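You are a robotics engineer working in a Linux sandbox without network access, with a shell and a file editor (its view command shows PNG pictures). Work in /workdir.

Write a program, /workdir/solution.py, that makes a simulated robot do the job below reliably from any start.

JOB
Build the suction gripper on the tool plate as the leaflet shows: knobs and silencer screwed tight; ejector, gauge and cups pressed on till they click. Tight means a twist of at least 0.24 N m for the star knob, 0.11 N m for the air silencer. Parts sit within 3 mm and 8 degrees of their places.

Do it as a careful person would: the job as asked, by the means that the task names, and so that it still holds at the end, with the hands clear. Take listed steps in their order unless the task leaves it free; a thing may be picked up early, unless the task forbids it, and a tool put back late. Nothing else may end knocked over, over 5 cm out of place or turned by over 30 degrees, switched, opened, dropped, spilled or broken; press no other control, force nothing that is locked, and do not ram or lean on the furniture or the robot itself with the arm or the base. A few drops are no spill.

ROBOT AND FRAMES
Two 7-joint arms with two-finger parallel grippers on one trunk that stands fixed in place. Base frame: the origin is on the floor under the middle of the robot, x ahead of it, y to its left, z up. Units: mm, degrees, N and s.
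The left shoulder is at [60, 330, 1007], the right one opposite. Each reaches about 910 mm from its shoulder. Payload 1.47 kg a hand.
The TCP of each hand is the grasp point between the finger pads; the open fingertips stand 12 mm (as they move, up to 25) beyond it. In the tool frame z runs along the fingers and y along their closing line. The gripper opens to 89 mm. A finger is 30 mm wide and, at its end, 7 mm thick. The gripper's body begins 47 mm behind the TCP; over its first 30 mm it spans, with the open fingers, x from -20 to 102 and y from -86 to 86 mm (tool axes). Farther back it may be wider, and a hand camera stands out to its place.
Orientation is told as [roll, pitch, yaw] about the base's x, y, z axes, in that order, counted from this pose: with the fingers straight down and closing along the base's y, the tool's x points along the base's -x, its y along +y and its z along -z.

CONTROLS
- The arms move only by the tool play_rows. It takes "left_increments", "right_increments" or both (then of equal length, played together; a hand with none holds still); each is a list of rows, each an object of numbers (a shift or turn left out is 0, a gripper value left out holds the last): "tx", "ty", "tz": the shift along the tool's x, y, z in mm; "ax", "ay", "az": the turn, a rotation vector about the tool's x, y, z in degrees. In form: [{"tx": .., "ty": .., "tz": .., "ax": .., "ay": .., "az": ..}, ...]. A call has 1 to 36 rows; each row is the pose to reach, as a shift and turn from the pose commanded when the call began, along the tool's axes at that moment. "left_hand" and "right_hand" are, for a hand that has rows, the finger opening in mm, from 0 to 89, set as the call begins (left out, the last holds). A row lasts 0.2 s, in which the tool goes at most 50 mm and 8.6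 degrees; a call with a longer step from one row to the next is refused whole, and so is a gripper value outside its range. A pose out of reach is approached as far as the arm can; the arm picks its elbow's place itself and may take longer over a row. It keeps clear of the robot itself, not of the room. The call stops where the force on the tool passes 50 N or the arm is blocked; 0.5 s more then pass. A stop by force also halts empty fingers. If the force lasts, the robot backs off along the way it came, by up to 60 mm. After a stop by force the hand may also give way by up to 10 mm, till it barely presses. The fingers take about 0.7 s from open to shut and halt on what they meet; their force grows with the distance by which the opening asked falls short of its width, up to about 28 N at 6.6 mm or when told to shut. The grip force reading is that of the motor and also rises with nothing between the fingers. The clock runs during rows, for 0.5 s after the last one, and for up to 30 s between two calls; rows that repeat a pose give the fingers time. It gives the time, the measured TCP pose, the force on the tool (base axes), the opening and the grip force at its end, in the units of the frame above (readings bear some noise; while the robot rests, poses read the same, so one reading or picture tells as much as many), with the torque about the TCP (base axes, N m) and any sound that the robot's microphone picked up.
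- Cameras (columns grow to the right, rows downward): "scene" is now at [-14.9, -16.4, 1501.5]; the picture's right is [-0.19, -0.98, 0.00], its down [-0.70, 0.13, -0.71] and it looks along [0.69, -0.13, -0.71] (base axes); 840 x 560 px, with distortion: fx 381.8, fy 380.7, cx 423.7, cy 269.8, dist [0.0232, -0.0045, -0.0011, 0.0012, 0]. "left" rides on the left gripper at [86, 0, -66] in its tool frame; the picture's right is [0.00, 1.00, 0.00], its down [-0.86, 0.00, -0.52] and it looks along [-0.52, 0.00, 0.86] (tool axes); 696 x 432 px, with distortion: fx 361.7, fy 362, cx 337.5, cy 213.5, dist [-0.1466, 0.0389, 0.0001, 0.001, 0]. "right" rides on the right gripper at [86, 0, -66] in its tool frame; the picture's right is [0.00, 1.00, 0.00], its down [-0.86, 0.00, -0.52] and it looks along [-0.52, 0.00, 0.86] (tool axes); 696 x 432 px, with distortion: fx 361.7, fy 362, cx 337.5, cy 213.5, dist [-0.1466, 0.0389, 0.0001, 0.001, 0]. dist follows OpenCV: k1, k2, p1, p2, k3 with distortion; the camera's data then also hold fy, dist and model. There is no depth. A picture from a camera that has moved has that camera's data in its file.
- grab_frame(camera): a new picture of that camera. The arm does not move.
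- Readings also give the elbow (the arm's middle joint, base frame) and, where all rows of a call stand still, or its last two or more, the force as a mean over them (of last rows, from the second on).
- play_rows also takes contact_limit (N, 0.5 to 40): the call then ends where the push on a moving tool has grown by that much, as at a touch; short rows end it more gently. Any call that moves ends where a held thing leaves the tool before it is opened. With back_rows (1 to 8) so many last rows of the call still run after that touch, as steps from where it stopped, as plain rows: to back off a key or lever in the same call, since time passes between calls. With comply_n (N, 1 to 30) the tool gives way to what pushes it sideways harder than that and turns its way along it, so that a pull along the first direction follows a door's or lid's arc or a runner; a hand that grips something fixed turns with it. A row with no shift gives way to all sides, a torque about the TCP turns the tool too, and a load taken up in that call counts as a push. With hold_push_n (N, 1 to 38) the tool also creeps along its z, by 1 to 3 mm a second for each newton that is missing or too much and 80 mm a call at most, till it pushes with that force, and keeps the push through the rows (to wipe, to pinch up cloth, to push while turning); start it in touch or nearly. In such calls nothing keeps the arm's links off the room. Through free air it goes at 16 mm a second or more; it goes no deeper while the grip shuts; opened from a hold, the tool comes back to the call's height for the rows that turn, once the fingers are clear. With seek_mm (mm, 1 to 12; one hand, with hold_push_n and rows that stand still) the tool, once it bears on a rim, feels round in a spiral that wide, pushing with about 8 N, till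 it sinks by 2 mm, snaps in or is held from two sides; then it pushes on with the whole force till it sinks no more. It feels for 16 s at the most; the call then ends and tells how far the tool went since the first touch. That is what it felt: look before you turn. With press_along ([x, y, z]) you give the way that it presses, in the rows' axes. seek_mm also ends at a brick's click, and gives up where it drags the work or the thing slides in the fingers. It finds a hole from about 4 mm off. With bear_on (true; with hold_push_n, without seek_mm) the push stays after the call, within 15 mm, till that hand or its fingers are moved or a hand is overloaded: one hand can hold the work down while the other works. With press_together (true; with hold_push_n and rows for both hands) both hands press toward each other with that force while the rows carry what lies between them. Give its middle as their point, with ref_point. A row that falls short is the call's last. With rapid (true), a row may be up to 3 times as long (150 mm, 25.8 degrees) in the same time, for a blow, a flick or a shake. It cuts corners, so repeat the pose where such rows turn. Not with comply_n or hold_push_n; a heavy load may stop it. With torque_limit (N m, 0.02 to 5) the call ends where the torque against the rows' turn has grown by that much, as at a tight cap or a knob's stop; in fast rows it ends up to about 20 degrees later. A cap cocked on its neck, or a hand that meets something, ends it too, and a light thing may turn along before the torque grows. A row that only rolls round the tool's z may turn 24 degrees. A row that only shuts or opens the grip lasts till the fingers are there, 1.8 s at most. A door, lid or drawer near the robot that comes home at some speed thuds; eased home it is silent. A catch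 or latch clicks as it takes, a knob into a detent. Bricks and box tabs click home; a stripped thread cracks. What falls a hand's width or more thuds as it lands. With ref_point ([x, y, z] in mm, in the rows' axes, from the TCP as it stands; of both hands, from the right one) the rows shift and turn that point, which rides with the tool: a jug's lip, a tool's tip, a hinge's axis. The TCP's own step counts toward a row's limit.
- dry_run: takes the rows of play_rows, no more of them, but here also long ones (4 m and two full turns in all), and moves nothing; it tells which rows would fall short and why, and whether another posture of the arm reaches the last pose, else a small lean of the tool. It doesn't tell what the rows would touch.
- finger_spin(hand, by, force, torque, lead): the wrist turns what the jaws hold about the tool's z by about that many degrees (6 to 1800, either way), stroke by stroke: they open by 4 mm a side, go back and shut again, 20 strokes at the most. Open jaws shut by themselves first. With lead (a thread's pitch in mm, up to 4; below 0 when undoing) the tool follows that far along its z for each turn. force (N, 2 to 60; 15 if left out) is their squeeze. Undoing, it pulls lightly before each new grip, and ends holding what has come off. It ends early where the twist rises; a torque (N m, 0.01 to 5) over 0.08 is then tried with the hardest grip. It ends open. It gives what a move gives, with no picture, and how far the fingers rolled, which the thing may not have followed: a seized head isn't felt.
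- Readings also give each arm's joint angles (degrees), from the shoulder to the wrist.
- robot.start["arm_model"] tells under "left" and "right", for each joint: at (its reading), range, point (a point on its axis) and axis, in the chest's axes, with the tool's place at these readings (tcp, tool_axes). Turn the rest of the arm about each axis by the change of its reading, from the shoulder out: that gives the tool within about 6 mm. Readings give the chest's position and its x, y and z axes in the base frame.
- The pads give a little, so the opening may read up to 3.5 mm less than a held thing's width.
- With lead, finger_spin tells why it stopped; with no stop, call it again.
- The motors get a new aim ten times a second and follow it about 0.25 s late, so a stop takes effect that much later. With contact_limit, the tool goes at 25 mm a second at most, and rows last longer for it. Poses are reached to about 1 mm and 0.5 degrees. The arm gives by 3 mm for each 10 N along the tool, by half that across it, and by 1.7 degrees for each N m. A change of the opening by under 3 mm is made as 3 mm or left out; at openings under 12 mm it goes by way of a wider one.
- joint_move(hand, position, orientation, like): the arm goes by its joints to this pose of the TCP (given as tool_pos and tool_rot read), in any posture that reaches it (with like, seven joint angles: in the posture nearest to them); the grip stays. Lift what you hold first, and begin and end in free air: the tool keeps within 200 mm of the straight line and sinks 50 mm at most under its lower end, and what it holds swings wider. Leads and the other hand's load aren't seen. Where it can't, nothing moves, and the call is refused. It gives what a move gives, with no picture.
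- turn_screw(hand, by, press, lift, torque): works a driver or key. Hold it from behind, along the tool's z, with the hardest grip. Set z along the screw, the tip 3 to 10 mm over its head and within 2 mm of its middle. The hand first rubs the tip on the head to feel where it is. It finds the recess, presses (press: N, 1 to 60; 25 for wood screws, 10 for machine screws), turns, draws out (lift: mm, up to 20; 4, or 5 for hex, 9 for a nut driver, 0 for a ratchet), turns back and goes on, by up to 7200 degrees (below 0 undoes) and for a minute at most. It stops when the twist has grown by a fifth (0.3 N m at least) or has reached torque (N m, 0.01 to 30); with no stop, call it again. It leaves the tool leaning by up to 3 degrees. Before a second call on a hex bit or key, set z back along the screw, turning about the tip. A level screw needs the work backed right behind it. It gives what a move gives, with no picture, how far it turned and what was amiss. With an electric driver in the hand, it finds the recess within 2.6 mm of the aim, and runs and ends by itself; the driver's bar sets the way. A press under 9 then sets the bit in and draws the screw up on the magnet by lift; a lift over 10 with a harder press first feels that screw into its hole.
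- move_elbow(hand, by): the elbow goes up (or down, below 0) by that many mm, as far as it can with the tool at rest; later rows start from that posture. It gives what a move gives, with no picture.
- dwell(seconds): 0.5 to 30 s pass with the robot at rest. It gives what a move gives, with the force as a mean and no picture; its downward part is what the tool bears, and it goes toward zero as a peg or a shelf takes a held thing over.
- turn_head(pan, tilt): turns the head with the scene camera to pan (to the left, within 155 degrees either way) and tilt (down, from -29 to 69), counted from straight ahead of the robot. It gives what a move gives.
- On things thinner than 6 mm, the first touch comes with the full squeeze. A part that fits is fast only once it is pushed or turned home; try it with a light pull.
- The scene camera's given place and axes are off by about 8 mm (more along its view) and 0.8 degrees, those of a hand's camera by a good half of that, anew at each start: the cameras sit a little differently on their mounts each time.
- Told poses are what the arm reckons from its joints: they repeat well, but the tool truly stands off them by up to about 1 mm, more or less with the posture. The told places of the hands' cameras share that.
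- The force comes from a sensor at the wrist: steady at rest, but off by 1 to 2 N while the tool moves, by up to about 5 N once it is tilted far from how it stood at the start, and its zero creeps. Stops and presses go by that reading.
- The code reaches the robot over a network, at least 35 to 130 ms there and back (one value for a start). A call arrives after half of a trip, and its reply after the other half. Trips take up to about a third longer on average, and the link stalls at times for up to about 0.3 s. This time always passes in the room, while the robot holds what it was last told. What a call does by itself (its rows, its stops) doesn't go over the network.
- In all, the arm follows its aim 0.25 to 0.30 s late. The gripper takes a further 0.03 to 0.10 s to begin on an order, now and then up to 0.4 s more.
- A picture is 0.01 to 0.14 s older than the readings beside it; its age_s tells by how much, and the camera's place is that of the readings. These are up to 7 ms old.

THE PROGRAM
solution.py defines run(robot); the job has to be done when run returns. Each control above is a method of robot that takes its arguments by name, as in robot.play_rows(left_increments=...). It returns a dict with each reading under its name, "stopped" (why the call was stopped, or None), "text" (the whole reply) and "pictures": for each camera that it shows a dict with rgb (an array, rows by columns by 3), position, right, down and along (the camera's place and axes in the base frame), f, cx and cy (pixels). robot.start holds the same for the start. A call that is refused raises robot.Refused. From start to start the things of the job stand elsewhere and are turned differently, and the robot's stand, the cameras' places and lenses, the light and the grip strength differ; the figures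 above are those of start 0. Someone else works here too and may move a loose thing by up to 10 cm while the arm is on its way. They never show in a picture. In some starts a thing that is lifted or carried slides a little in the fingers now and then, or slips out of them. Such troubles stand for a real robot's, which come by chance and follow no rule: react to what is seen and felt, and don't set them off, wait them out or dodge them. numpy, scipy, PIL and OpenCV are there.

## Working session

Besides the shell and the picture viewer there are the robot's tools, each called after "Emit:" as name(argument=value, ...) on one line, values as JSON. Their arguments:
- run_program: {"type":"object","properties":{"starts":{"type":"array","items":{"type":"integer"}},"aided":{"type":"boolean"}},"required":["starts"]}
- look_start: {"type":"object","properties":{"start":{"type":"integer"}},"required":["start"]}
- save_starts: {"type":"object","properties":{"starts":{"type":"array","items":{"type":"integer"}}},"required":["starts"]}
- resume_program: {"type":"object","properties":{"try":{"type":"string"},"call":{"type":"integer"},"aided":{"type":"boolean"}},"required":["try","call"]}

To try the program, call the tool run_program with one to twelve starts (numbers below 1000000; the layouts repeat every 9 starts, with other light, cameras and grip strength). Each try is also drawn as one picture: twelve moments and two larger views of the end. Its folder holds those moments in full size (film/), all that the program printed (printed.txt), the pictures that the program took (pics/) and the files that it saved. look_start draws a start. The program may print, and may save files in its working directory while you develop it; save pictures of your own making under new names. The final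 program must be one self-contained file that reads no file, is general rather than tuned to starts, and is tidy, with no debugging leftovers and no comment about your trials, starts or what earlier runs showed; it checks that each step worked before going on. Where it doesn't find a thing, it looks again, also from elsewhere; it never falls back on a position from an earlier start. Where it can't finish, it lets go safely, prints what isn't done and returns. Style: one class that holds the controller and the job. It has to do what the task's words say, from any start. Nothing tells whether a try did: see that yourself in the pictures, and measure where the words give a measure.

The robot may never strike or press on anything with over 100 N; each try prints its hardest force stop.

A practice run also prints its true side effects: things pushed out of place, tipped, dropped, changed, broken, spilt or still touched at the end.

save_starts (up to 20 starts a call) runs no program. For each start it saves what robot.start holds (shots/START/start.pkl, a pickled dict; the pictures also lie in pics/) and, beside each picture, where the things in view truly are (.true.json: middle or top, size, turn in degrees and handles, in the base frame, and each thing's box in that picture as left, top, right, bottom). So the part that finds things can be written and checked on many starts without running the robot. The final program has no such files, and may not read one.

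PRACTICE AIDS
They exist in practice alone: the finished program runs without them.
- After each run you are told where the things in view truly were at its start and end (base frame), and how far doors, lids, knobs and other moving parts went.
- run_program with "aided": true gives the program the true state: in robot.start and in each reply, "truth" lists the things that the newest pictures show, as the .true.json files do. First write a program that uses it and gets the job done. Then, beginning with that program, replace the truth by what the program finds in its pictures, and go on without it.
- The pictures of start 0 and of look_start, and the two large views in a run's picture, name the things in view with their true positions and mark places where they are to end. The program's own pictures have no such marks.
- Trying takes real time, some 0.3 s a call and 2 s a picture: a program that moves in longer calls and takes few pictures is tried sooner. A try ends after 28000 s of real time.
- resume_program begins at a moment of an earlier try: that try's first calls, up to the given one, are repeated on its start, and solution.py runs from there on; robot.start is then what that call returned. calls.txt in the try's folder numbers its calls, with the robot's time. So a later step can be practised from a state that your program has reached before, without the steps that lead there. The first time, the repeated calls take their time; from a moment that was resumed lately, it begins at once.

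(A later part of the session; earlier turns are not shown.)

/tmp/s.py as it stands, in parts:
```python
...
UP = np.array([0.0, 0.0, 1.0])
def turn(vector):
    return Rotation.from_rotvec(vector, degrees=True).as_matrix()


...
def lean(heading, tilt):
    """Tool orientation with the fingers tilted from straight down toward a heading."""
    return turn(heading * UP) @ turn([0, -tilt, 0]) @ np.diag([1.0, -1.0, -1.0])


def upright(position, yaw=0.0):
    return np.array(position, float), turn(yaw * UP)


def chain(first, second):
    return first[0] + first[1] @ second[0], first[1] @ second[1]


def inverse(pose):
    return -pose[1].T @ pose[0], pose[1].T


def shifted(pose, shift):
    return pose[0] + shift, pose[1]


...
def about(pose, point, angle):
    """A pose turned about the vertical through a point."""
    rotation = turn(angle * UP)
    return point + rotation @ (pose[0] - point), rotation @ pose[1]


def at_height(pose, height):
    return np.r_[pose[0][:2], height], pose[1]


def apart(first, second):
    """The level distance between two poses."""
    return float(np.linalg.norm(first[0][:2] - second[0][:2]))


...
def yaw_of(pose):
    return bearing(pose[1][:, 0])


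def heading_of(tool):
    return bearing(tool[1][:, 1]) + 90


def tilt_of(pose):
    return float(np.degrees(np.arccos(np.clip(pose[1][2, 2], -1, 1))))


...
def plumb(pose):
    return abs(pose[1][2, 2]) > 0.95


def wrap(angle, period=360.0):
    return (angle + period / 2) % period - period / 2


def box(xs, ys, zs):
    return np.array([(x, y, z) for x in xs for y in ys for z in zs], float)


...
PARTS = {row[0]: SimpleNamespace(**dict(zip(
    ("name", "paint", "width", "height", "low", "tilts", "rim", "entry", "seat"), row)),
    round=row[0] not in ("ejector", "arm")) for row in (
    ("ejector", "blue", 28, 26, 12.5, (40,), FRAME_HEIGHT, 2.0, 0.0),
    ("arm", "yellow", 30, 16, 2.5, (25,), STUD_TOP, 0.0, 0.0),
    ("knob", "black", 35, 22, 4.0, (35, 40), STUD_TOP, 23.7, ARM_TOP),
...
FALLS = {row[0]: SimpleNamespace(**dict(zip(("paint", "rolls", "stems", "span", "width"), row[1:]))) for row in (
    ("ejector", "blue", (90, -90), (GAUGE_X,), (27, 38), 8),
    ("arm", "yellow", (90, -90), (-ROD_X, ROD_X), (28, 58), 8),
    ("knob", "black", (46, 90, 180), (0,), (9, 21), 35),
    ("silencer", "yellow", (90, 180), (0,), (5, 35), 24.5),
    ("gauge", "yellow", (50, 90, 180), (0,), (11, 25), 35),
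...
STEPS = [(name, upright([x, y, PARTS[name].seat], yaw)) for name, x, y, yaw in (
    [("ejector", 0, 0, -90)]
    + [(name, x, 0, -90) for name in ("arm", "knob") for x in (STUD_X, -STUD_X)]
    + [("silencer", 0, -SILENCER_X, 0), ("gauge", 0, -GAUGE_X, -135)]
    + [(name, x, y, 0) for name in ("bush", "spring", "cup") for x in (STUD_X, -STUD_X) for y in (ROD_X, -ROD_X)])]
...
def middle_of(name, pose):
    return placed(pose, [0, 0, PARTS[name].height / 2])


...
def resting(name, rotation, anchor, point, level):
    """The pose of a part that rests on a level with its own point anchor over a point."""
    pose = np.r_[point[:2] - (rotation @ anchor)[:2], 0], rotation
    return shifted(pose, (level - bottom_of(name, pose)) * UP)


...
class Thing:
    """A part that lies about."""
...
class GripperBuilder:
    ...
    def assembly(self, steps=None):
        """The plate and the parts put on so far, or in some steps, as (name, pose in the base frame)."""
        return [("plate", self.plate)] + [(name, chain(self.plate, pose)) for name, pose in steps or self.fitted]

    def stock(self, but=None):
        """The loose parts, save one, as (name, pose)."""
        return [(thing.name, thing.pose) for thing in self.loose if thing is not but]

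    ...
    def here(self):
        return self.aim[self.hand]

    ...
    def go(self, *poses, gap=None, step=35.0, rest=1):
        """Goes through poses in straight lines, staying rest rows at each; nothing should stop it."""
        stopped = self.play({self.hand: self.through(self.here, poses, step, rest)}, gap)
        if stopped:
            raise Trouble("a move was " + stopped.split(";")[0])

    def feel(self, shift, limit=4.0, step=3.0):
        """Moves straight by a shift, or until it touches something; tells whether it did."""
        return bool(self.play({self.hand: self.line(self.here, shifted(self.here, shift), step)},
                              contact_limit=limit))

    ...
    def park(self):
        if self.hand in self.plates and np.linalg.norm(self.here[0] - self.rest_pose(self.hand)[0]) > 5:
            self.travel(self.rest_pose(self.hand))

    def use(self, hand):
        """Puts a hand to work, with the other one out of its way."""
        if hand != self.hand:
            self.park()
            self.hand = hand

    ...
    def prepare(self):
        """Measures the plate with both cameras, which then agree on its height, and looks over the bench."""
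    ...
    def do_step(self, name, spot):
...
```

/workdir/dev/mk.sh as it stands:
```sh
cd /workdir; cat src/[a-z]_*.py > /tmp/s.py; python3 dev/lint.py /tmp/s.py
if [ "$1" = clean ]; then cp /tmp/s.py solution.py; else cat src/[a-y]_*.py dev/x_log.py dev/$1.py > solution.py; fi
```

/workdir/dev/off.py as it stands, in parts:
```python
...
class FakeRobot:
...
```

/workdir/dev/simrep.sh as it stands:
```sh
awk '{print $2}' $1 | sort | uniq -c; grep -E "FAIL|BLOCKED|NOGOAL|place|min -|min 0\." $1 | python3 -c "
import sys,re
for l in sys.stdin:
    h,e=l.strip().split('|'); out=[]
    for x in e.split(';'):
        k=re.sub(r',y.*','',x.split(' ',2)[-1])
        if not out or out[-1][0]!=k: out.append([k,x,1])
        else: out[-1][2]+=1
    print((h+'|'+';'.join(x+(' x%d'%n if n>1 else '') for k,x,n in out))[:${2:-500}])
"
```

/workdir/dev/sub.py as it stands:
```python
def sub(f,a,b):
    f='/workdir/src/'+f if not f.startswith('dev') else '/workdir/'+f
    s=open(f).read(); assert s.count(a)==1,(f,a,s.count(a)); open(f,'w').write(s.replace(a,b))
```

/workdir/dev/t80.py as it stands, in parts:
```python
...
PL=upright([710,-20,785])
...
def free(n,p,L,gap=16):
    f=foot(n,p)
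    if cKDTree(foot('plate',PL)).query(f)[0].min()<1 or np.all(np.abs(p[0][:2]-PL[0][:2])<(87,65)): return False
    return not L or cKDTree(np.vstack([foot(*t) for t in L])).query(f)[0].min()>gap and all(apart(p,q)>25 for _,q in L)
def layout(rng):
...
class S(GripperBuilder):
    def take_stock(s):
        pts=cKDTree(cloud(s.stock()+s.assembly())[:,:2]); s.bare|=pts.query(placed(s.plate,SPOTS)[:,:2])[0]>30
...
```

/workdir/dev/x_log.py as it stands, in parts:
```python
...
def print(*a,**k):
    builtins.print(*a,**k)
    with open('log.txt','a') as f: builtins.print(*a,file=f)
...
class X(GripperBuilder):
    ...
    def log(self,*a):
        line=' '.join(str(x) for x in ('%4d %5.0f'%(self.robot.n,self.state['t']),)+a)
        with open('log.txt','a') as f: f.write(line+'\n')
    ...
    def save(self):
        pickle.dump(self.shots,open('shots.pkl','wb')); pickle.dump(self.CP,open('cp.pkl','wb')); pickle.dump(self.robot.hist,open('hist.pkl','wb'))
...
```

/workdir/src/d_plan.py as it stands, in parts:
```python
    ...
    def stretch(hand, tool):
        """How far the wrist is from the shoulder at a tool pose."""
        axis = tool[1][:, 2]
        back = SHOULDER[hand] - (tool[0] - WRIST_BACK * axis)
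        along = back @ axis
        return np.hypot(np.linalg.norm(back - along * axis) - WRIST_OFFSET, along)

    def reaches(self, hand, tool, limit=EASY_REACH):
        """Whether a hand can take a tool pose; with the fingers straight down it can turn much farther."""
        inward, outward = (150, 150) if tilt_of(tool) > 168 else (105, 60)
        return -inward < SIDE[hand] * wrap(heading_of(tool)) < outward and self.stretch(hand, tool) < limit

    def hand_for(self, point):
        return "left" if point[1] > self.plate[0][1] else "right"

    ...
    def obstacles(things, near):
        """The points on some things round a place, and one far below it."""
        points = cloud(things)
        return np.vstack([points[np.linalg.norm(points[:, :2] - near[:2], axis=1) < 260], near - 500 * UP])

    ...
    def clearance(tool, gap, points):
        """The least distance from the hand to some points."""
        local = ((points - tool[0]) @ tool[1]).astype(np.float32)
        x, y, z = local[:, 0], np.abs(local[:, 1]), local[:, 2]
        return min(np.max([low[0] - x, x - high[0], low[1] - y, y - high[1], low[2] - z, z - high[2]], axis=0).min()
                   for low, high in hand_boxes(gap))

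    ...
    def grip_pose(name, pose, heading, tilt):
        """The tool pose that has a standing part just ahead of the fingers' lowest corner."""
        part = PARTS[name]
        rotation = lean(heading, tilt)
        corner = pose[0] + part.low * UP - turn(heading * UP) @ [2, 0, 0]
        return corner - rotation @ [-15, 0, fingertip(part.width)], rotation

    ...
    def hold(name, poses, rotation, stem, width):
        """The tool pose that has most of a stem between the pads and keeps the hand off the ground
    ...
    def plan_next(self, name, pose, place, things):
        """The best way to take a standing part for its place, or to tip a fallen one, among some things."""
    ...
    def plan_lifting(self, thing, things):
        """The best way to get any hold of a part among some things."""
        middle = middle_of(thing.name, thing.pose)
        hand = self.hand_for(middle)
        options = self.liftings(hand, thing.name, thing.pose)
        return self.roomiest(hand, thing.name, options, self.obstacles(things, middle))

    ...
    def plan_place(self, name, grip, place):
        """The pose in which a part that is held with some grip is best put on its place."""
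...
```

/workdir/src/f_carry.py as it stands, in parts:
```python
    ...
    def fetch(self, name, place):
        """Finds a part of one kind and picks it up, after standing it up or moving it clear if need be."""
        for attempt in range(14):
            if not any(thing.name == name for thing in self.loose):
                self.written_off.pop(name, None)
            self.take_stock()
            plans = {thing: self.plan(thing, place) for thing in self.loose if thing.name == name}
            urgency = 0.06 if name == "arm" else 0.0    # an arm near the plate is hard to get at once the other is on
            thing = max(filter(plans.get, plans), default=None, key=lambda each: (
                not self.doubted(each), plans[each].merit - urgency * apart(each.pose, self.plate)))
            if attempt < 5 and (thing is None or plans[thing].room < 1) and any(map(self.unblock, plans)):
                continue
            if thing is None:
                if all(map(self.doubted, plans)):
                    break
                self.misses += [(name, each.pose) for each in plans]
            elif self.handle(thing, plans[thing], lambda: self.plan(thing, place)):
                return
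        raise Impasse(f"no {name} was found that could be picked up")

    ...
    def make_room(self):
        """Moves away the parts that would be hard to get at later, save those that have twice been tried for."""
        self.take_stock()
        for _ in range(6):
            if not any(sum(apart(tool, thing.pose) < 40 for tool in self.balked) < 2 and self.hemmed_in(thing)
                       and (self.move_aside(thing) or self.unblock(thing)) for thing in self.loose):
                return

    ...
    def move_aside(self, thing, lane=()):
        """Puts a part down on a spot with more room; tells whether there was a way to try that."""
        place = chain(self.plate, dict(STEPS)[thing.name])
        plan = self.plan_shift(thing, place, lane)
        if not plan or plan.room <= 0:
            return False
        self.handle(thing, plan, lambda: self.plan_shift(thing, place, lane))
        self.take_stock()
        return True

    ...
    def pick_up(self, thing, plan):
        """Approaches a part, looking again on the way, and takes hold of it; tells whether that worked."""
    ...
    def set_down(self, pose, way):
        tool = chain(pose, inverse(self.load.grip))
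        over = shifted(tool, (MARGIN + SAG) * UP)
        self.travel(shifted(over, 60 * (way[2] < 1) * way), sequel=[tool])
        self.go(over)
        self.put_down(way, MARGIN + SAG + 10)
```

```bash
cd /workdir/dev; cat > t82.py <<'E'
from t80 import *
def setup(seed):
    L=layout(np.random.default_rng(seed)); s=S(FakeRobot()); s.plates={'left':PL,'right':PL}; s.loose=[Thing(*t) for t in L]; s.ev=[]; s.rooms=[]; s.take_stock(); return s
def show(p): return p and 'hd %.0f tilt %.0f room %.1f merit %.1f'%(wrap(heading_of(p.tool)),180-tilt_of(p.tool),p.room,p.merit)
if __name__=='__main__':
    s=setup(79)
    for t in s.loose[:7]: print(t.name,t.pose[0],round(yaw_of(t.pose)))
    place=chain(PL,STEPS[2][1])
    for t in s.loose[:2]: print(show(s.plan_next('arm',t.pose,place,s.assembly()+s.stock(t))),'|',show(s.plan_lifting(t,s.assembly()+s.stock(t))),[round(s.stretch('left',s.grip_pose('arm',t.pose,yaw_of(t.pose),k))) for k in (25,30,35,40)])
    s=setup(31); t=min(s.loose,key=lambda t:apart(t.pose,upright([682,-94,0])))
    print(t.pose[0],show(s.plan_lifting(t,s.assembly())),show(s.plan_lifting(t,s.assembly()+s.stock(t))))
    for y in (-90,-94,-98,-104):
        print(y,[(n,x,show(s.plan_lifting(Thing(n,upright([x,y,740])),s.assembly()))) for n in('spring',) for x in (650,710,770)])
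E
python3 t82.py
```

```text
arm [739.55 114.3  740.  ] 31
arm [656.79 210.25 740.  ] -11
ejector [688.22 336.25 740.  ] -103
silencer [839.94 272.23 740.  ] 0
gauge [678.11 415.87 740.  ] -109
knob [567.68 418.47 740.  ] 45
knob [519.52 358.62 740.  ] 56
hd 31 tilt 25 room 1.9 merit -6.0 | hd 11 tilt 15 room 5.0 merit -2.0 [577, 566, 557, 549]
hd -11 tilt 25 room 19.4 merit 10.0 | hd -11 tilt 30 room 19.4 merit 10.0 [439, 423, 409, 398]
[682.25 -94.49 740.  ] hd 80 tilt 70 room -0.1 merit -19.0 hd 80 tilt 70 room -0.1 merit -19.0
-90 [('spring', 650, 'hd 90 tilt 70 room -0.5 merit -21.0'), ('spring', 710, 'hd 70 tilt 60 room -2.2 merit -26.5'), ('spring', 770, 'hd 10 tilt 30 room -1.2 merit -17.2')]
-94 [('spring', 650, 'hd 90 tilt 60 room 0.8 merit -15.0'), ('spring', 710, 'hd 90 tilt 70 room 0.0 merit -18.9'), ('spring', 770, 'hd 0 tilt 30 room -0.8 merit -15.6')]
-98 [('spring', 650, 'hd 90 tilt 60 room 2.8 merit -7.0'), ('spring', 710, 'hd 90 tilt 60 room 2.1 merit -10.1'), ('spring', 770, 'hd 0 tilt 30 room 0.0 merit -12.6')]
-104 [('spring', 650, 'hd 90 tilt 30 room 5.5 merit 1.1'), ('spring', 710, 'hd 90 tilt 70 room 4.2 merit -0.9'), ('spring', 770, 'hd 80 tilt 60 room 3.9 merit -2.4')]
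```

```bash
cd /workdir/dev; cat > /tmp/e.py <<'E'
from sub import sub
sub('f_carry.py','''urgency = 0.06 if name == "arm" else 0.0    # an''','''urgency = 0.3 if name == "arm" else 0.0    # an''')
sub('f_carry.py','plan.room <= 0:','plan.room < -1.5:')
E
PYTHONPATH=. python3 /tmp/e.py
cat > edge.py <<'E'
def relocate(j,name,target,near):
    thing=min((t for t in j.loose if t.name==name),key=lambda t:np.linalg.norm(t.pose[0][:2]-near))
    j.use(j.hand_for(target[0])); others=j.assembly()+j.stock(but=thing)
    if name=='ejector':
        best=None
        for flip in (0,180):
            h0,h1=wrap(yaw_of(thing.pose)+flip),wrap(yaw_of(target)+flip)
            if best is None or max(abs(h0),abs(h1))<best[0]: best=(max(abs(h0),abs(h1)),h0)
        tool=j.hold(name,[thing.pose],lean(best[1],0),box((0,),(0,),np.linspace(2,26,7)),28); way=UP
    else:
        pt=j.plan_lifting(Thing(name,target),others); grip=chain(inverse(target),pt.tool); way=pt.way
        j.log('target plan hd %.0f tilt %.0f room %.1f'%(wrap(heading_of(pt.tool)),180-tilt_of(pt.tool),pt.room))
        pts=j.obstacles(others,thing.pose[0])
        opts=[(min(j.clearance(shifted(t,r*UP),28,pts) for r in (0,30,60))-abs(h)/30,h,t) for h in range(-40,100,10) for t in [chain(upright(thing.pose[0],h-heading_of(pt.tool)),grip)] if j.reaches(j.hand,t)]
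        r,h,tool=max(opts,key=lambda o:o[0]); thing.pose=upright(thing.pose[0],h-heading_of(pt.tool)); j.log('source',r,h)
    plan=SimpleNamespace(hand=j.hand,tool=tool,width=PARTS[name].width,poses=[thing.pose],way=UP,room=9,purpose='shift')
    for _ in range(3):
        if j.pick_up(thing,plan): break
    j.load.grip=chain(inverse(j.tool()),plan.poses[0]); j.set_down(target,way); j.take_stock()
def run(robot):
    j=X(robot)
    try:
        j.prepare(); j.take_stock(); a=[t for t in j.loose if t.name=='ejector'][0]
        case=int(round(a.pose[0][1]))
        j.log('case',case)
        if abs(case-368)<4: relocate(j,'ejector',upright(a.pose[0],-118),(0,0)); relocate(j,'spring',upright([695,-97,j.bench]),(560,-290))
        elif abs(case-393)<4: relocate(j,'ejector',upright([690,400,j.bench],175),(0,0)); relocate(j,'bush',upright([775,-99,j.bench]),(678,-453))
        else: relocate(j,'ejector',upright([640,420,j.bench],68),(0,0)); relocate(j,'bush',upright([672,-98,j.bench]),(560,-352))
        j.balked=[]; j.do_step(*STEPS[0]); j.park()
    except Exception: print(traceback.format_exc())
    finally: j.save()
E
cd ..; sh dev/mk.sh edge; cd dev; rm -f /tmp/sim.txt; (OMP_NUM_THREADS=1 nohup python3 t80.py 140 500 /tmp/sim.txt >/tmp/sim.out 2>&1 &)
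```

```text
unused globals ['PIN_TOP', '_', 'lobe', 'skeleton']
```

Emit:
run_program(starts=[109,111,115])

```text
start 109: the program ran to its end; ended at 262 s after 187 calls; force stops 0; side effects: none; picture: runs/049_start109/film.png
truly, at the start (base frame, mm): cup arm middle [674.0, 128.0, 778.0], turned -29.0 degrees; guide bush middle [638.0, -148.0, 748.0], turned 60.0 degrees; coil spring middle [638.0, -204.0, 753.0], turned 57.0 degrees; guide bush middle [525.0, -154.0, 748.0], turned 55.0 degrees; coil spring middle [629.0, -289.0, 753.0], turned 124.0 degrees; cup arm middle [791.0, 247.0, 778.0], turned -3.0 degrees; guide bush middle [555.0, -216.0, 748.0], turned 66.0 degrees; coil spring middle [582.0, -286.0, 753.0], turned 59.0 degrees; guide bush middle [673.0, -405.0, 748.0], turned 111.0 degrees; coil spring middle [649.0, -334.0, 753.0], turned 53.0 degrees; star knob middle [578.0, 243.0, 751.0], turned 89.0 degrees; suction cup middle [717.0, -162.0, 760.0], turned 63.0 degrees; suction cup middle [735.0, -250.0, 760.0], turned 101.0 degrees; star knob middle [568.0, 319.0, 751.0], turned 109.0 degrees; suction cup middle [800.0, -220.0, 760.0], turned 90.0 degrees; suction cup middle [734.0, -355.0, 760.0], turned 100.0 degrees
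truly, at the end (base frame, mm): cup arm middle [674.0, 128.0, 778.0], turned -29.0 degrees; guide bush middle [638.0, -148.0, 748.0], turned 60.0 degrees; coil spring middle [638.0, -204.0, 753.0], turned 57.0 degrees; guide bush middle [525.0, -154.0, 748.0], turned 55.0 degrees; coil spring middle [629.0, -289.0, 753.0], turned 124.0 degrees; cup arm middle [791.0, 247.0, 778.0], turned -3.0 degrees; guide bush middle [555.0, -216.0, 748.0], turned 66.0 degrees; coil spring middle [542.0, -350.0, 748.0], turned 90.0 degrees; guide bush middle [673.0, -405.0, 748.0], turned 111.0 degrees; coil spring middle [649.0, -334.0, 753.0], turned 53.0 degrees; star knob middle [578.0, 243.0, 751.0], turned 89.0 degrees; suction cup middle [717.0, -162.0, 760.0], turned 63.0 degrees; suction cup middle [735.0, -250.0, 760.0], turned 101.0 degrees; star knob middle [568.0, 319.0, 751.0], turned 109.0 degrees; suction cup middle [800.0, -220.0, 760.0], turned 90.0 degrees; suction cup middle [734.0, -355.0, 760.0], turned 100.0 degrees

start 111: the program ran to its end; ended at 124 s after 80 calls; force stops 1, the hardest at 50 N; side effects: sg bush3 is still touched; picture: runs/049_start111/film.png
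truly, at the start (base frame, mm): cup arm middle [702.0, 125.0, 778.0], turned 12.0 degrees; guide bush middle [534.0, -189.0, 748.0], turned 98.0 degrees; coil spring middle [676.0, -185.0, 753.0], turned 75.0 degrees; guide bush middle [588.0, -189.0, 748.0], turned 64.0 degrees; coil spring middle [532.0, -236.0, 753.0], turned 113.0 degrees; cup arm middle [736.0, 248.0, 778.0], turned 9.0 degrees; guide bush middle [513.0, -282.0, 748.0], turned 71.0 degrees; coil spring middle [564.0, -301.0, 753.0], turned 117.0 degrees; guide bush middle [678.0, -453.0, 748.0], turned 68.0 degrees; coil spring middle [519.0, -382.0, 753.0], turned 54.0 degrees; star knob middle [544.0, 235.0, 751.0], turned 56.0 degrees; suction cup middle [735.0, -236.0, 760.0], turned 92.0 degrees; suction cup middle [704.0, -335.0, 760.0], turned 87.0 degrees; star knob middle [564.0, 421.0, 751.0], turned 114.0 degrees; suction cup middle [738.0, -155.0, 760.0], turned 64.0 degrees; suction cup middle [787.0, -345.0, 760.0], turned 97.0 degrees
truly, at the end (base frame, mm): cup arm middle [702.0, 125.0, 778.0], turned 12.0 degrees; guide bush middle [534.0, -189.0, 748.0], turned 98.0 degrees; coil spring middle [676.0, -185.0, 753.0], turned 75.0 degrees; guide bush middle [588.0, -189.0, 748.0], turned 64.0 degrees; coil spring middle [532.0, -236.0, 753.0], turned 113.0 degrees; cup arm middle [736.0, 248.0, 778.0], turned 9.0 degrees; guide bush middle [513.0, -282.0, 748.0], turned 71.0 degrees; coil spring middle [564.0, -301.0, 753.0], turned 117.0 degrees; guide bush middle [772.0, -105.0, 777.0], turned 58.0 degrees; coil spring middle [519.0, -382.0, 753.0], turned 54.0 degrees; star knob middle [544.0, 235.0, 751.0], turned 56.0 degrees; suction cup middle [735.0, -236.0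, 760.0], turned 92.0 degrees; suction cup middle [704.0, -335.0, 760.0], turned 87.0 degrees; star knob middle [564.0, 421.0, 751.0], turned 114.0 degrees; suction cup middle [738.0, -155.0, 760.0], turned 64.0 degrees; vacuum ejector middle [690.0, 399.0, 759.0], turned 175.0 degrees
Traceback (most recent call last):
  File "solution.py", line 1995, in run
    elif abs(case-393)<4: relocate(j,'ejector',upright([690,400,j.bench],175),(0,0)); relocate(j,'bush',upright([775,-99,j.bench]),(678,-453))
                                                                                      ~~~~~~~~^^^^^^^^^^^^^^^^^^^^^^^^^^^^^^^^^^^^^^^^^^^^^^^^
  File "solution.py", line 1987, in relocate
    j.load.grip=chain(inverse(j.tool()),plan.poses[0]); j.set_down(target,way); j.take_stock()
                                                        ~~~~~~~~~~^^^^^^^^^^^^
  File "solution.py", line 1934, in set_down
    self.log('   set down',fp(pose)); return super().set_down(pose,way)
                                             ~~~~~~~~~~~~~~~~^^^^^^^^^^
  File "solution.py", line 1560, in set_down
    self.go(over)
    ~~~~~~~^^^^^^
  File "solution.py", line 453, in go
    raise Trouble("a move was " + stopped.split(";")[0])
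<run_path>.Trouble: a move was stopped in row 3 (right hand): the force on the tool passed its limit at 50 N (the readings are from after the stop)

start 115: the program ran to its end; ended at 257 s after 180 calls; force stops 0; side effects: none; picture: runs/049_start115/film.png
truly, at the start (base frame, mm): cup arm middle [719.0, 122.0, 778.0], turned 18.0 degrees; guide bush middle [638.0, -168.0, 748.0], turned 74.0 degrees; coil spring middle [725.0, -136.0, 753.0], turned 92.0 degrees; guide bush middle [570.0, -157.0, 748.0], turned 74.0 degrees; coil spring middle [602.0, -255.0, 753.0], turned 76.0 degrees; cup arm middle [696.0, 241.0, 778.0], turned 2.0 degrees; guide bush middle [525.0, -281.0, 748.0], turned 100.0 degrees; coil spring middle [575.0, -205.0, 753.0], turned 118.0 degrees; guide bush middle [561.0, -352.0, 748.0], turned 80.0 degrees; coil spring middle [568.0, -310.0, 753.0], turned 59.0 degrees; star knob middle [598.0, 329.0, 751.0], turned 74.0 degrees; suction cup middle [705.0, -203.0, 760.0], turned 91.0 degrees; suction cup middle [687.0, -273.0, 760.0], turned 80.0 degrees; star knob middle [584.0, 390.0, 751.0], turned 106.0 degrees; suction cup middle [773.0, -221.0, 760.0], turned 92.0 degrees; suction cup middle [701.0, -368.0, 760.0], turned 116.0 degrees
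truly, at the end (base frame, mm): cup arm middle [719.0, 122.0, 778.0], turned 18.0 degrees; guide bush middle [638.0, -168.0, 748.0], turned 74.0 degrees; coil spring middle [725.0, -136.0, 753.0], turned 91.0 degrees; guide bush middle [570.0, -157.0, 748.0], turned 74.0 degrees; coil spring middle [602.0, -255.0, 753.0], turned 76.0 degrees; cup arm middle [696.0, 241.0, 778.0], turned 2.0 degrees; guide bush middle [525.0, -281.0, 748.0], turned 100.0 degrees; coil spring middle [575.0, -205.0, 753.0], turned 118.0 degrees; guide bush middle [539.0, -430.0, 748.0], turned -72.0 degrees; coil spring middle [568.0, -310.0, 753.0], turned 59.0 degrees; star knob middle [598.0, 329.0, 751.0], turned 74.0 degrees; suction cup middle [705.0, -203.0, 760.0], turned 91.0 degrees; suction cup middle [687.0, -273.0, 760.0], turned 80.0 degrees; star knob middle [584.0, 390.0, 751.0], turned 106.0 degrees; suction cup middle [773.0, -221.0, 760.0], turned 92.0 degrees; suction cup middle [701.0, -368.0, 760.0], turned 116.0 degrees
```

```bash
cd /workdir; for d in runs/049*; do echo $d; awk '/case/{p=1} p' $d/log.txt | grep -vE " load | measure" | cut -c1-170; done
```

```text
runs/049_start109
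  44    62 case 368
  44    62   SHIFT ejector (670.1 367.8 739.1 y-100 t0) left hd 80 tilt 0 room 9.0  #15
  51    75      felt after 44.2 of 45.0 F [0.  0.  0.5]
  53    77    grasp True gap 27.9
  53    77    set down (670.1 367.8 739.1 y-118 t0)
  57    83      felt after 22.0 of 32.0 F [-0.2 -0.6  0.3]
  58    84      felt after 1.4 of 10.0 F [ 0.3 -0.5  0. ]
  64    92   notice #17 1.7s +ejector[672 368] missing {}
  65    92    route: tried 4 dry 1 strain 0.3 0.1s [-63  12  57 130 -38  12  30] -> [-13 -14  10 137   8  26  -9] 
  66   100 target plan hd 80 tilt 30 room -2.3
  66   100 source 13.089828491210938 0
  66   100   SHIFT spring (582.2 -284.7 739.1 y-80 t0) right hd 0 tilt 30 room 9.0  #17
  76   112    grasp True gap 16.8
  76   112    set down (695.0 -97.0 739.1 y0 t0)
  80   118      felt after 14.4 of 32.0 F [ 0.7 -3.2  2.2]
  81   119      felt after 0.8 of 10.0 F [ 0.2 -1.9  1.1]
  95   135   notice #22 0.3s +spring[ 706 -116]t90 missing {}
  95   135 == cp 0 real 116 cpu 14
  95   135 STEP 0 ejector [0. 0. 0.]
  98   141   SHIFT spring (713.9 -127.9 747.1 y33 t90) right hd 103 tilt 0 room 4.9  #23
 108   153    grasp True gap 16.4
 108   153    set down (528.8 -349.6 747.1 y-90 t90)
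 112   162      felt after 22.0 of 32.0 F [0.3 0.  0.4]
 113   163      felt after 0.8 of 10.0 F [-0.1 -0.1  0.3]
 119   170   notice #25 0.2s +spring[ 542 -349]t90 missing {}
 124   176   SHIFT ejector (672.0 367.6 739.1 y-118 t0) left hd 62 tilt 0 room 11.6  #26
 134   190    grasp True gap 27.9
 134   190    set down (540.4 450.3 739.1 y-50 t0)
 138   197      felt after 21.7 of 32.0 F [0.5 0.1 0.5]
 139   198      felt after 2.0 of 10.0 F [-0.3 -0.2  0.6]
 145   207   notice #28 0.3s +ejector[543 450] missing {}
 148   211   pick ejector (543.0 450.5 739.1 y-50 t0) left hd -50 tilt 40 room 58.4  #29
 160   223    route: tried 4 dry 1 strain 3.4 0.5s [  84  -59 -114  130  -30   24  -66] -> [ 166  -73 -115   66  -27   52  -63] L
 169   238      lower [ 0.4 -0.   1.3] F [-0.1  0.2  0.5] gap 27.9
 175   246    ! ['heard: snap'] [710.7 -13.4 824.3] by push push
 183   255    press 6/1.2 10/1.2 13/1.1 18/1.0 21/0.9 24/-0.2 rise -0.1
runs/049_start111
  44    62 case 393
  44    62   SHIFT ejector (704.7 393.3 739.6 y-74 t0) left hd 106 tilt 0 room 9.0  #15
  54    80    grasp True gap 28.1
  54    80    set down (690.0 400.0 739.6 y175 t0)
  58    88      felt after 21.9 of 32.0 F [ 0.5 -0.1 -0.3]
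  59    89      felt after 1.2 of 10.0 F [ 0.  -0.6 -0.4]
  65    96   notice #17 1.7s +ejector[692 399] missing {}
  66    96    route: tried 4 dry 1 strain 0.3 0.1s [-73  25  68 122 -57  22  41] -> [-14 -15  11 137   9  26  -9] 
  67   104 target plan hd 70 tilt 45 room -1.1
  67   104 source 55.35730489095052 80
  67   104   SHIFT bush (678.8 -453.0 739.6 y10 t0) right hd 80 tilt 45 room 9.0  #17
  77   117    grasp True gap 18.5
  77   117    set down (775.0 -99.0 739.6 y0 t0)
Traceback (most recent call last):
  File "solution.py", line 1995, in run
    elif abs(case-393)<4: relocate(j,'ejector',upright([690,400,j.bench],175),(0,0)); relocate(j,'bush',upright([775,-99,j.bench]),(678,-453))
                                                                                      ~~~~~~~~^^^^^^^^^^^^^^^^^^^^^^^^^^^^^^^^^^^^^^^^^^^^^^^^
  File "solution.py", line 1987, in relocate
    j.load.grip=chain(inverse(j.tool()),plan.poses[0]); j.set_down(target,way); j.take_stock()
                                                        ~~~~~~~~~~^^^^^^^^^^^^
  File "solution.py", line 1934, in set_down
    self.log('   set down',fp(pose)); return super().set_down(pose,way)
                                             ~~~~~~~~~~~~~~~~^^^^^^^^^^
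  File "solution.py", line 1560, in set_down
    self.go(over)
    ~~~~~~~^^^^^^
  File "solution.py", line 453, in go
    raise Trouble("a move was " + stopped.split(";")[0])
<run_path>.Trouble: a move was stopped in row 3 (right hand): the force on the tool passed its limit at 50 N (the readings are from after the stop)

runs/049_start115
  44    62 case 340
  44    62   SHIFT ejector (688.4 340.3 739.6 y-77 t0) left hd -77 tilt 0 room 9.0  #15
  54    77    grasp True gap 28.1
  54    77    set down (640.0 420.0 739.6 y68 t0)
  58    86      felt after 20.7 of 32.0 F [ 0.5  0.2 -0.1]
  59    88      felt after 1.0 of 10.0 F [0.  0.  0.4]
  65    95   notice #17 1.0s +ejector[641 419] missing {}
  67    98 target plan hd 90 tilt 45 room -0.4
  67    98 source 11.035658518473307 10
  67    98   SHIFT bush (558.6 -351.9 739.6 y-80 t0) right hd 10 tilt 45 room 9.0  #17
  68    98    route: tried 25 dry 1 strain 2.2 1.6s [-35 -17  32 137  21  28 -18] -> [-52  21  43 154  -9 -31 -18] 
  77   113    grasp True gap 18.7
  77   113    set down (672.0 -98.0 739.6 y0 t0)
  81   120      felt after 8.6 of 32.0 F [-0.5 -1.8  0. ]
  82   121      felt after 7.9 of 10.0 F [-0.2 -1.5 -0.1]
  88   128   notice #19 0.9s +bush[ 738 -101] missing {}
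  88   128 == cp 0 real 109 cpu 13
  88   128 STEP 0 ejector [0. 0. 0.]
  91   134   SHIFT bush (738.0 -100.3 739.6 y0 t0) right hd 90 tilt 45 room -0.8 slant #20
 102   147    grasp True gap 18.5
 103   148    set down (535.8 -430.5 739.6 y-90 t0)
 104   148    route: tried 20 dry 1 strain 2.5 2.6s [-32  82  71  66 -30  59 -78] -> [-52  28  33 155  -6 -40 -21] L
 107   160      felt after 22.0 of 32.0 F [0.2 0.  0.7]
 108   161      felt after 1.1 of 10.0 F [ 0.4  0.2 -0.2]
 111   163    route: tried 8 dry 1 strain 0.5 0.2s [-54  20  35 156 -10 -35 -15] -> [  3 -16 -19 156 -21   7  16] 
 114   169   notice #22 0.2s +bush[ 536 -431] missing {}
 119   176   SHIFT ejector (641.0 419.1 739.6 y67 t0) left hd 67 tilt 0 room 13.0  #23
 129   189    grasp True gap 28.1
 129   189    set down (680.6 450.6 739.6 y-0 t0)
 133   197      felt after 22.2 of 32.0 F [ 0.3 -0.1  0.6]
 134   198      felt after 0.8 of 10.0 F [0.8 0.4 0.1]
 140   204   notice #25 1.1s +ejector[681 450] missing {}
 143   207   pick ejector (680.5 450.6 739.6 y-1 t0) left hd -1 tilt 40 room 34.7  #26
 163   233      lower [ 0.9 -0.5  0.9] F [-0.3  0.6  3.9] gap 28.1
 168   239    ! ['heard: snap'] [710.  -12.9 824.9] by push push
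 176   249    press 10/0.7 14/0.7 17/0.6 22/0.1 24/-0.7 rise -0.8
 179   251    route: tried 2 dry 1 strain 0.7 0.1s [-16  72  66  66 -27  53 -62] -> [-55 -22  50 135  36  32 -29] 
```

```bash
cd /workdir/dev; cat > /tmp/e.py <<'E'
from sub import sub
sub('f_carry.py','''        self.go(over)
        self.put_down''','''        self.feel(over[0] - self.here[0], limit=6, step=6)
        self.put_down''')
E
PYTHONPATH=. python3 /tmp/e.py; sleep 420; wc -l /tmp/sim.txt; sh simrep.sh /tmp/sim.txt 420 | grep -E "^ +[0-9]+ |FAIL|BLOCK|NOGOAL|min -"
```

```text
185 /tmp/sim.txt
    185 ok
166 ok min -0.0 27s | 0 shift spring(726,-101,y0) hd100 room -0.0 ->(540,-490); 14 shift cup(576,-174,y0) hd20 room 12.4 ->(540,-370)
192 ok min -1.4 30s | 0 shift cup(714,-253,y0) hd10 room 13.6 ->(540,-470); 0 shift cup(644,-236,y0) hd10 room 10.2 ->(540,-270); 0 shift spring(605,-173,y0) hd40 room 10.6 ->(740,-310); 0 shift spring(595,-206,y0) hd10 room 10.5 ->(640,-490); 0 shift spring(637,-128,y0) hd10 room 8.8 ->(540,-170); 0 shift bush(639,-88,y0) hd90 room -0.5 NOGOAL; 1 shift cup(540,-270,y-10) hd10 room 24.8 ->(540,-290); 1 shift bush(586
219 ok min -0.4 4s | 0 shift cup(818,-169,y0) hd-20 room 14.3 ->(540,-330); 0 shift cup(760,-144,y0) hd40 room 10.1 ->(540,-230); 0 shift spring(733,-96,y0) hd90 room -0.4 ->(700,-190); 0 shift ejector(671,349,y-108) hd72 room 24.7 ->(660,450)
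309 ok min -0.1 7s | 0 shift cup(802,-153,y0) hd60 room 9.2 ->(660,-450); 0 shift spring(734,-101,y0) hd90 room -0.1 ->(740,-350); 0 shift ejector(725,363,y-103) hd77 room 38.9 ->(600,450)
```

```bash
cd /workdir/dev; pkill -f t80.py; cat > t83.py <<'E'
from t80 import *
REAL=pickle.load(open('/tmp/layouts.pkl','rb'))
class M(S):
    def handle(s,thing,plan,replan):
        if s.done==s.k and not s.moved and plan.purpose=='take':
            rng=s.rng
            for _ in range(200):
                a=rng.uniform(0,360); d=turn(a*UP)@[rng.uniform(50,100),0,0]; n=thing.name
                p=about(shifted(thing.pose,d),thing.pose[0]+d,rng.uniform(-30,30))
                if PARTS[n].round and n not in('knob','gauge') and rng.random()<0.25:
                    p=resting(n,turn(rng.uniform(0,360)*UP)@turn([FALLS[n].rolls[rng.integers(len(FALLS[n].rolls))] if n=='cup' else 90,0,0]),PARTS[n].height/2*UP,p[0],740)
                if free(n,p,s.stock(thing),4) and 480<p[0][0]<915: break
            thing.pose=p; s.moved=True; s.ev=['%d MOVED %s(%.0f,%.0f) t%.0f'%(s.done,n,*middle_of(n,p)[:2],tilt_of(p))]; return False
        if plan.purpose=='tip':
            s.hand=plan.hand; s.rooms.append(plan.room); s.ev.append('%d tip room %.1f'%(s.done,plan.room)+' BLOCKED'*int(plan.room<-1.5))
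            if plan.room<-1.5: s.balked.append(plan.tool)
            else: thing.pose=plan.poses[-1]
            return False
        return super().handle(thing,plan,replan)
def one(seed):
    rng=np.random.default_rng(seed); L=layout(rng) if seed%2 else [(n,at_height(p,740)) for n,p in REAL[seed//2%len(REAL)]]; t0=time.time()
    s=M(FakeRobot()); s.plates={'left':PL,'right':PL}; s.loose=[Thing(*t) for t in L]; s.ev=[]; s.rooms=[]; res='ok'; s.rng=rng; s.k=rng.integers(19); s.moved=False
    try:
        for name,spot in STEPS:
            s.make_room(); place=chain(PL,STEPS[2][1] if name=='arm' else spot)
            s.fetch(name,place); s.plan_place(name,s.grip,place)
            s.fitted.append((name,spot)); s.done+=1
    except (Impasse,Trouble) as e: res='FAIL step %d %s'%(s.done,e)
    line='%d %s min %.1f %.0fs | %s'%(seed,res,min(s.rooms or [9]),time.time()-t0,'; '.join(s.ev))
    open(sys.argv[3],'a').write(line+'\n')
if __name__=='__main__':
    with Pool(2) as P: P.map(one,range(int(sys.argv[1]),int(sys.argv[2])),1)
E
rm -f /tmp/simm.txt; (OMP_NUM_THREADS=1 nohup python3 t83.py 1000 1400 /tmp/simm.txt >/tmp/sim.out 2>&1 &); sleep 560; cat /tmp/sim.out | tail -5; sh simrep.sh /tmp/simm.txt 260 | grep -E "^ +[0-9]+ (ok|FAIL)$|FAIL|BLOCK|NOGOAL|min -"
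```

```text
      6 FAIL
    113 ok
1025 FAIL step 14 no spring was found that could be picked up min 8.6 15s | 14 MOVED spring(735,-326) t90; 14 shift spring(736,-313,y-3) hd-3 room 12.0 ->(626,-479); 14 tip room 41.0; 14 tip room 17.0 x11
1049 FAIL step 14 no spring was found that could be picked up min 6.7 9s | 14 MOVED spring(552,-218) t90; 14 shift spring(548,-206,y15) hd15 room 6.7 ->(534,-299); 14 tip room 13.3; 14 tip room 11.3 x11
1070 FAIL step 2 no arm was found that could be picked up min 3.6 3s | 2 MOVED arm(883,238) t0
1073 FAIL step 14 no spring was found that could be picked up min 5.9 7s | 11 MOVED spring(498,-248) t90; 14 tip room 13.1; 14 tip room 10.5 x13
1089 FAIL step 10 no bush was found that could be picked up min 4.9 6s | 10 MOVED bush(631,-275) t90; 10 shift bush(635,-282,y-150) hd30 room 13.0 ->(596,-497); 10 tip room 20.4; 10 tip room 13.8 x11
1113 FAIL step 2 no arm was found that could be picked up min -4.1 2s | 2 MOVED arm(799,149) t0; 2 take arm(799,149,y17) hd17 room -4.1 BLOCKED x13
```

```bash
cd /workdir/dev; pkill -f t83.py; python3 - <<'E'
s=open('t83.py').read()
s=s.replace("            else: thing.pose=plan.poses[-1]\n","            else:\n                p=plan.poses[-1]; thing.pose=upright(np.r_[p[0][:2],740]) if thing.name in('bush','spring') and plumb(p) else p\n")
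open('t83.py','w').write(s)
E
rm -f /tmp/simm.txt; (OMP_NUM_THREADS=1 nohup nice python3 t83.py 1120 1800 /tmp/simm.txt >/tmp/sim.out 2>&1 &); cd ..; sh dev/mk.sh full
```

```text
unused globals ['PIN_TOP', '_', 'lobe', 'skeleton']
```

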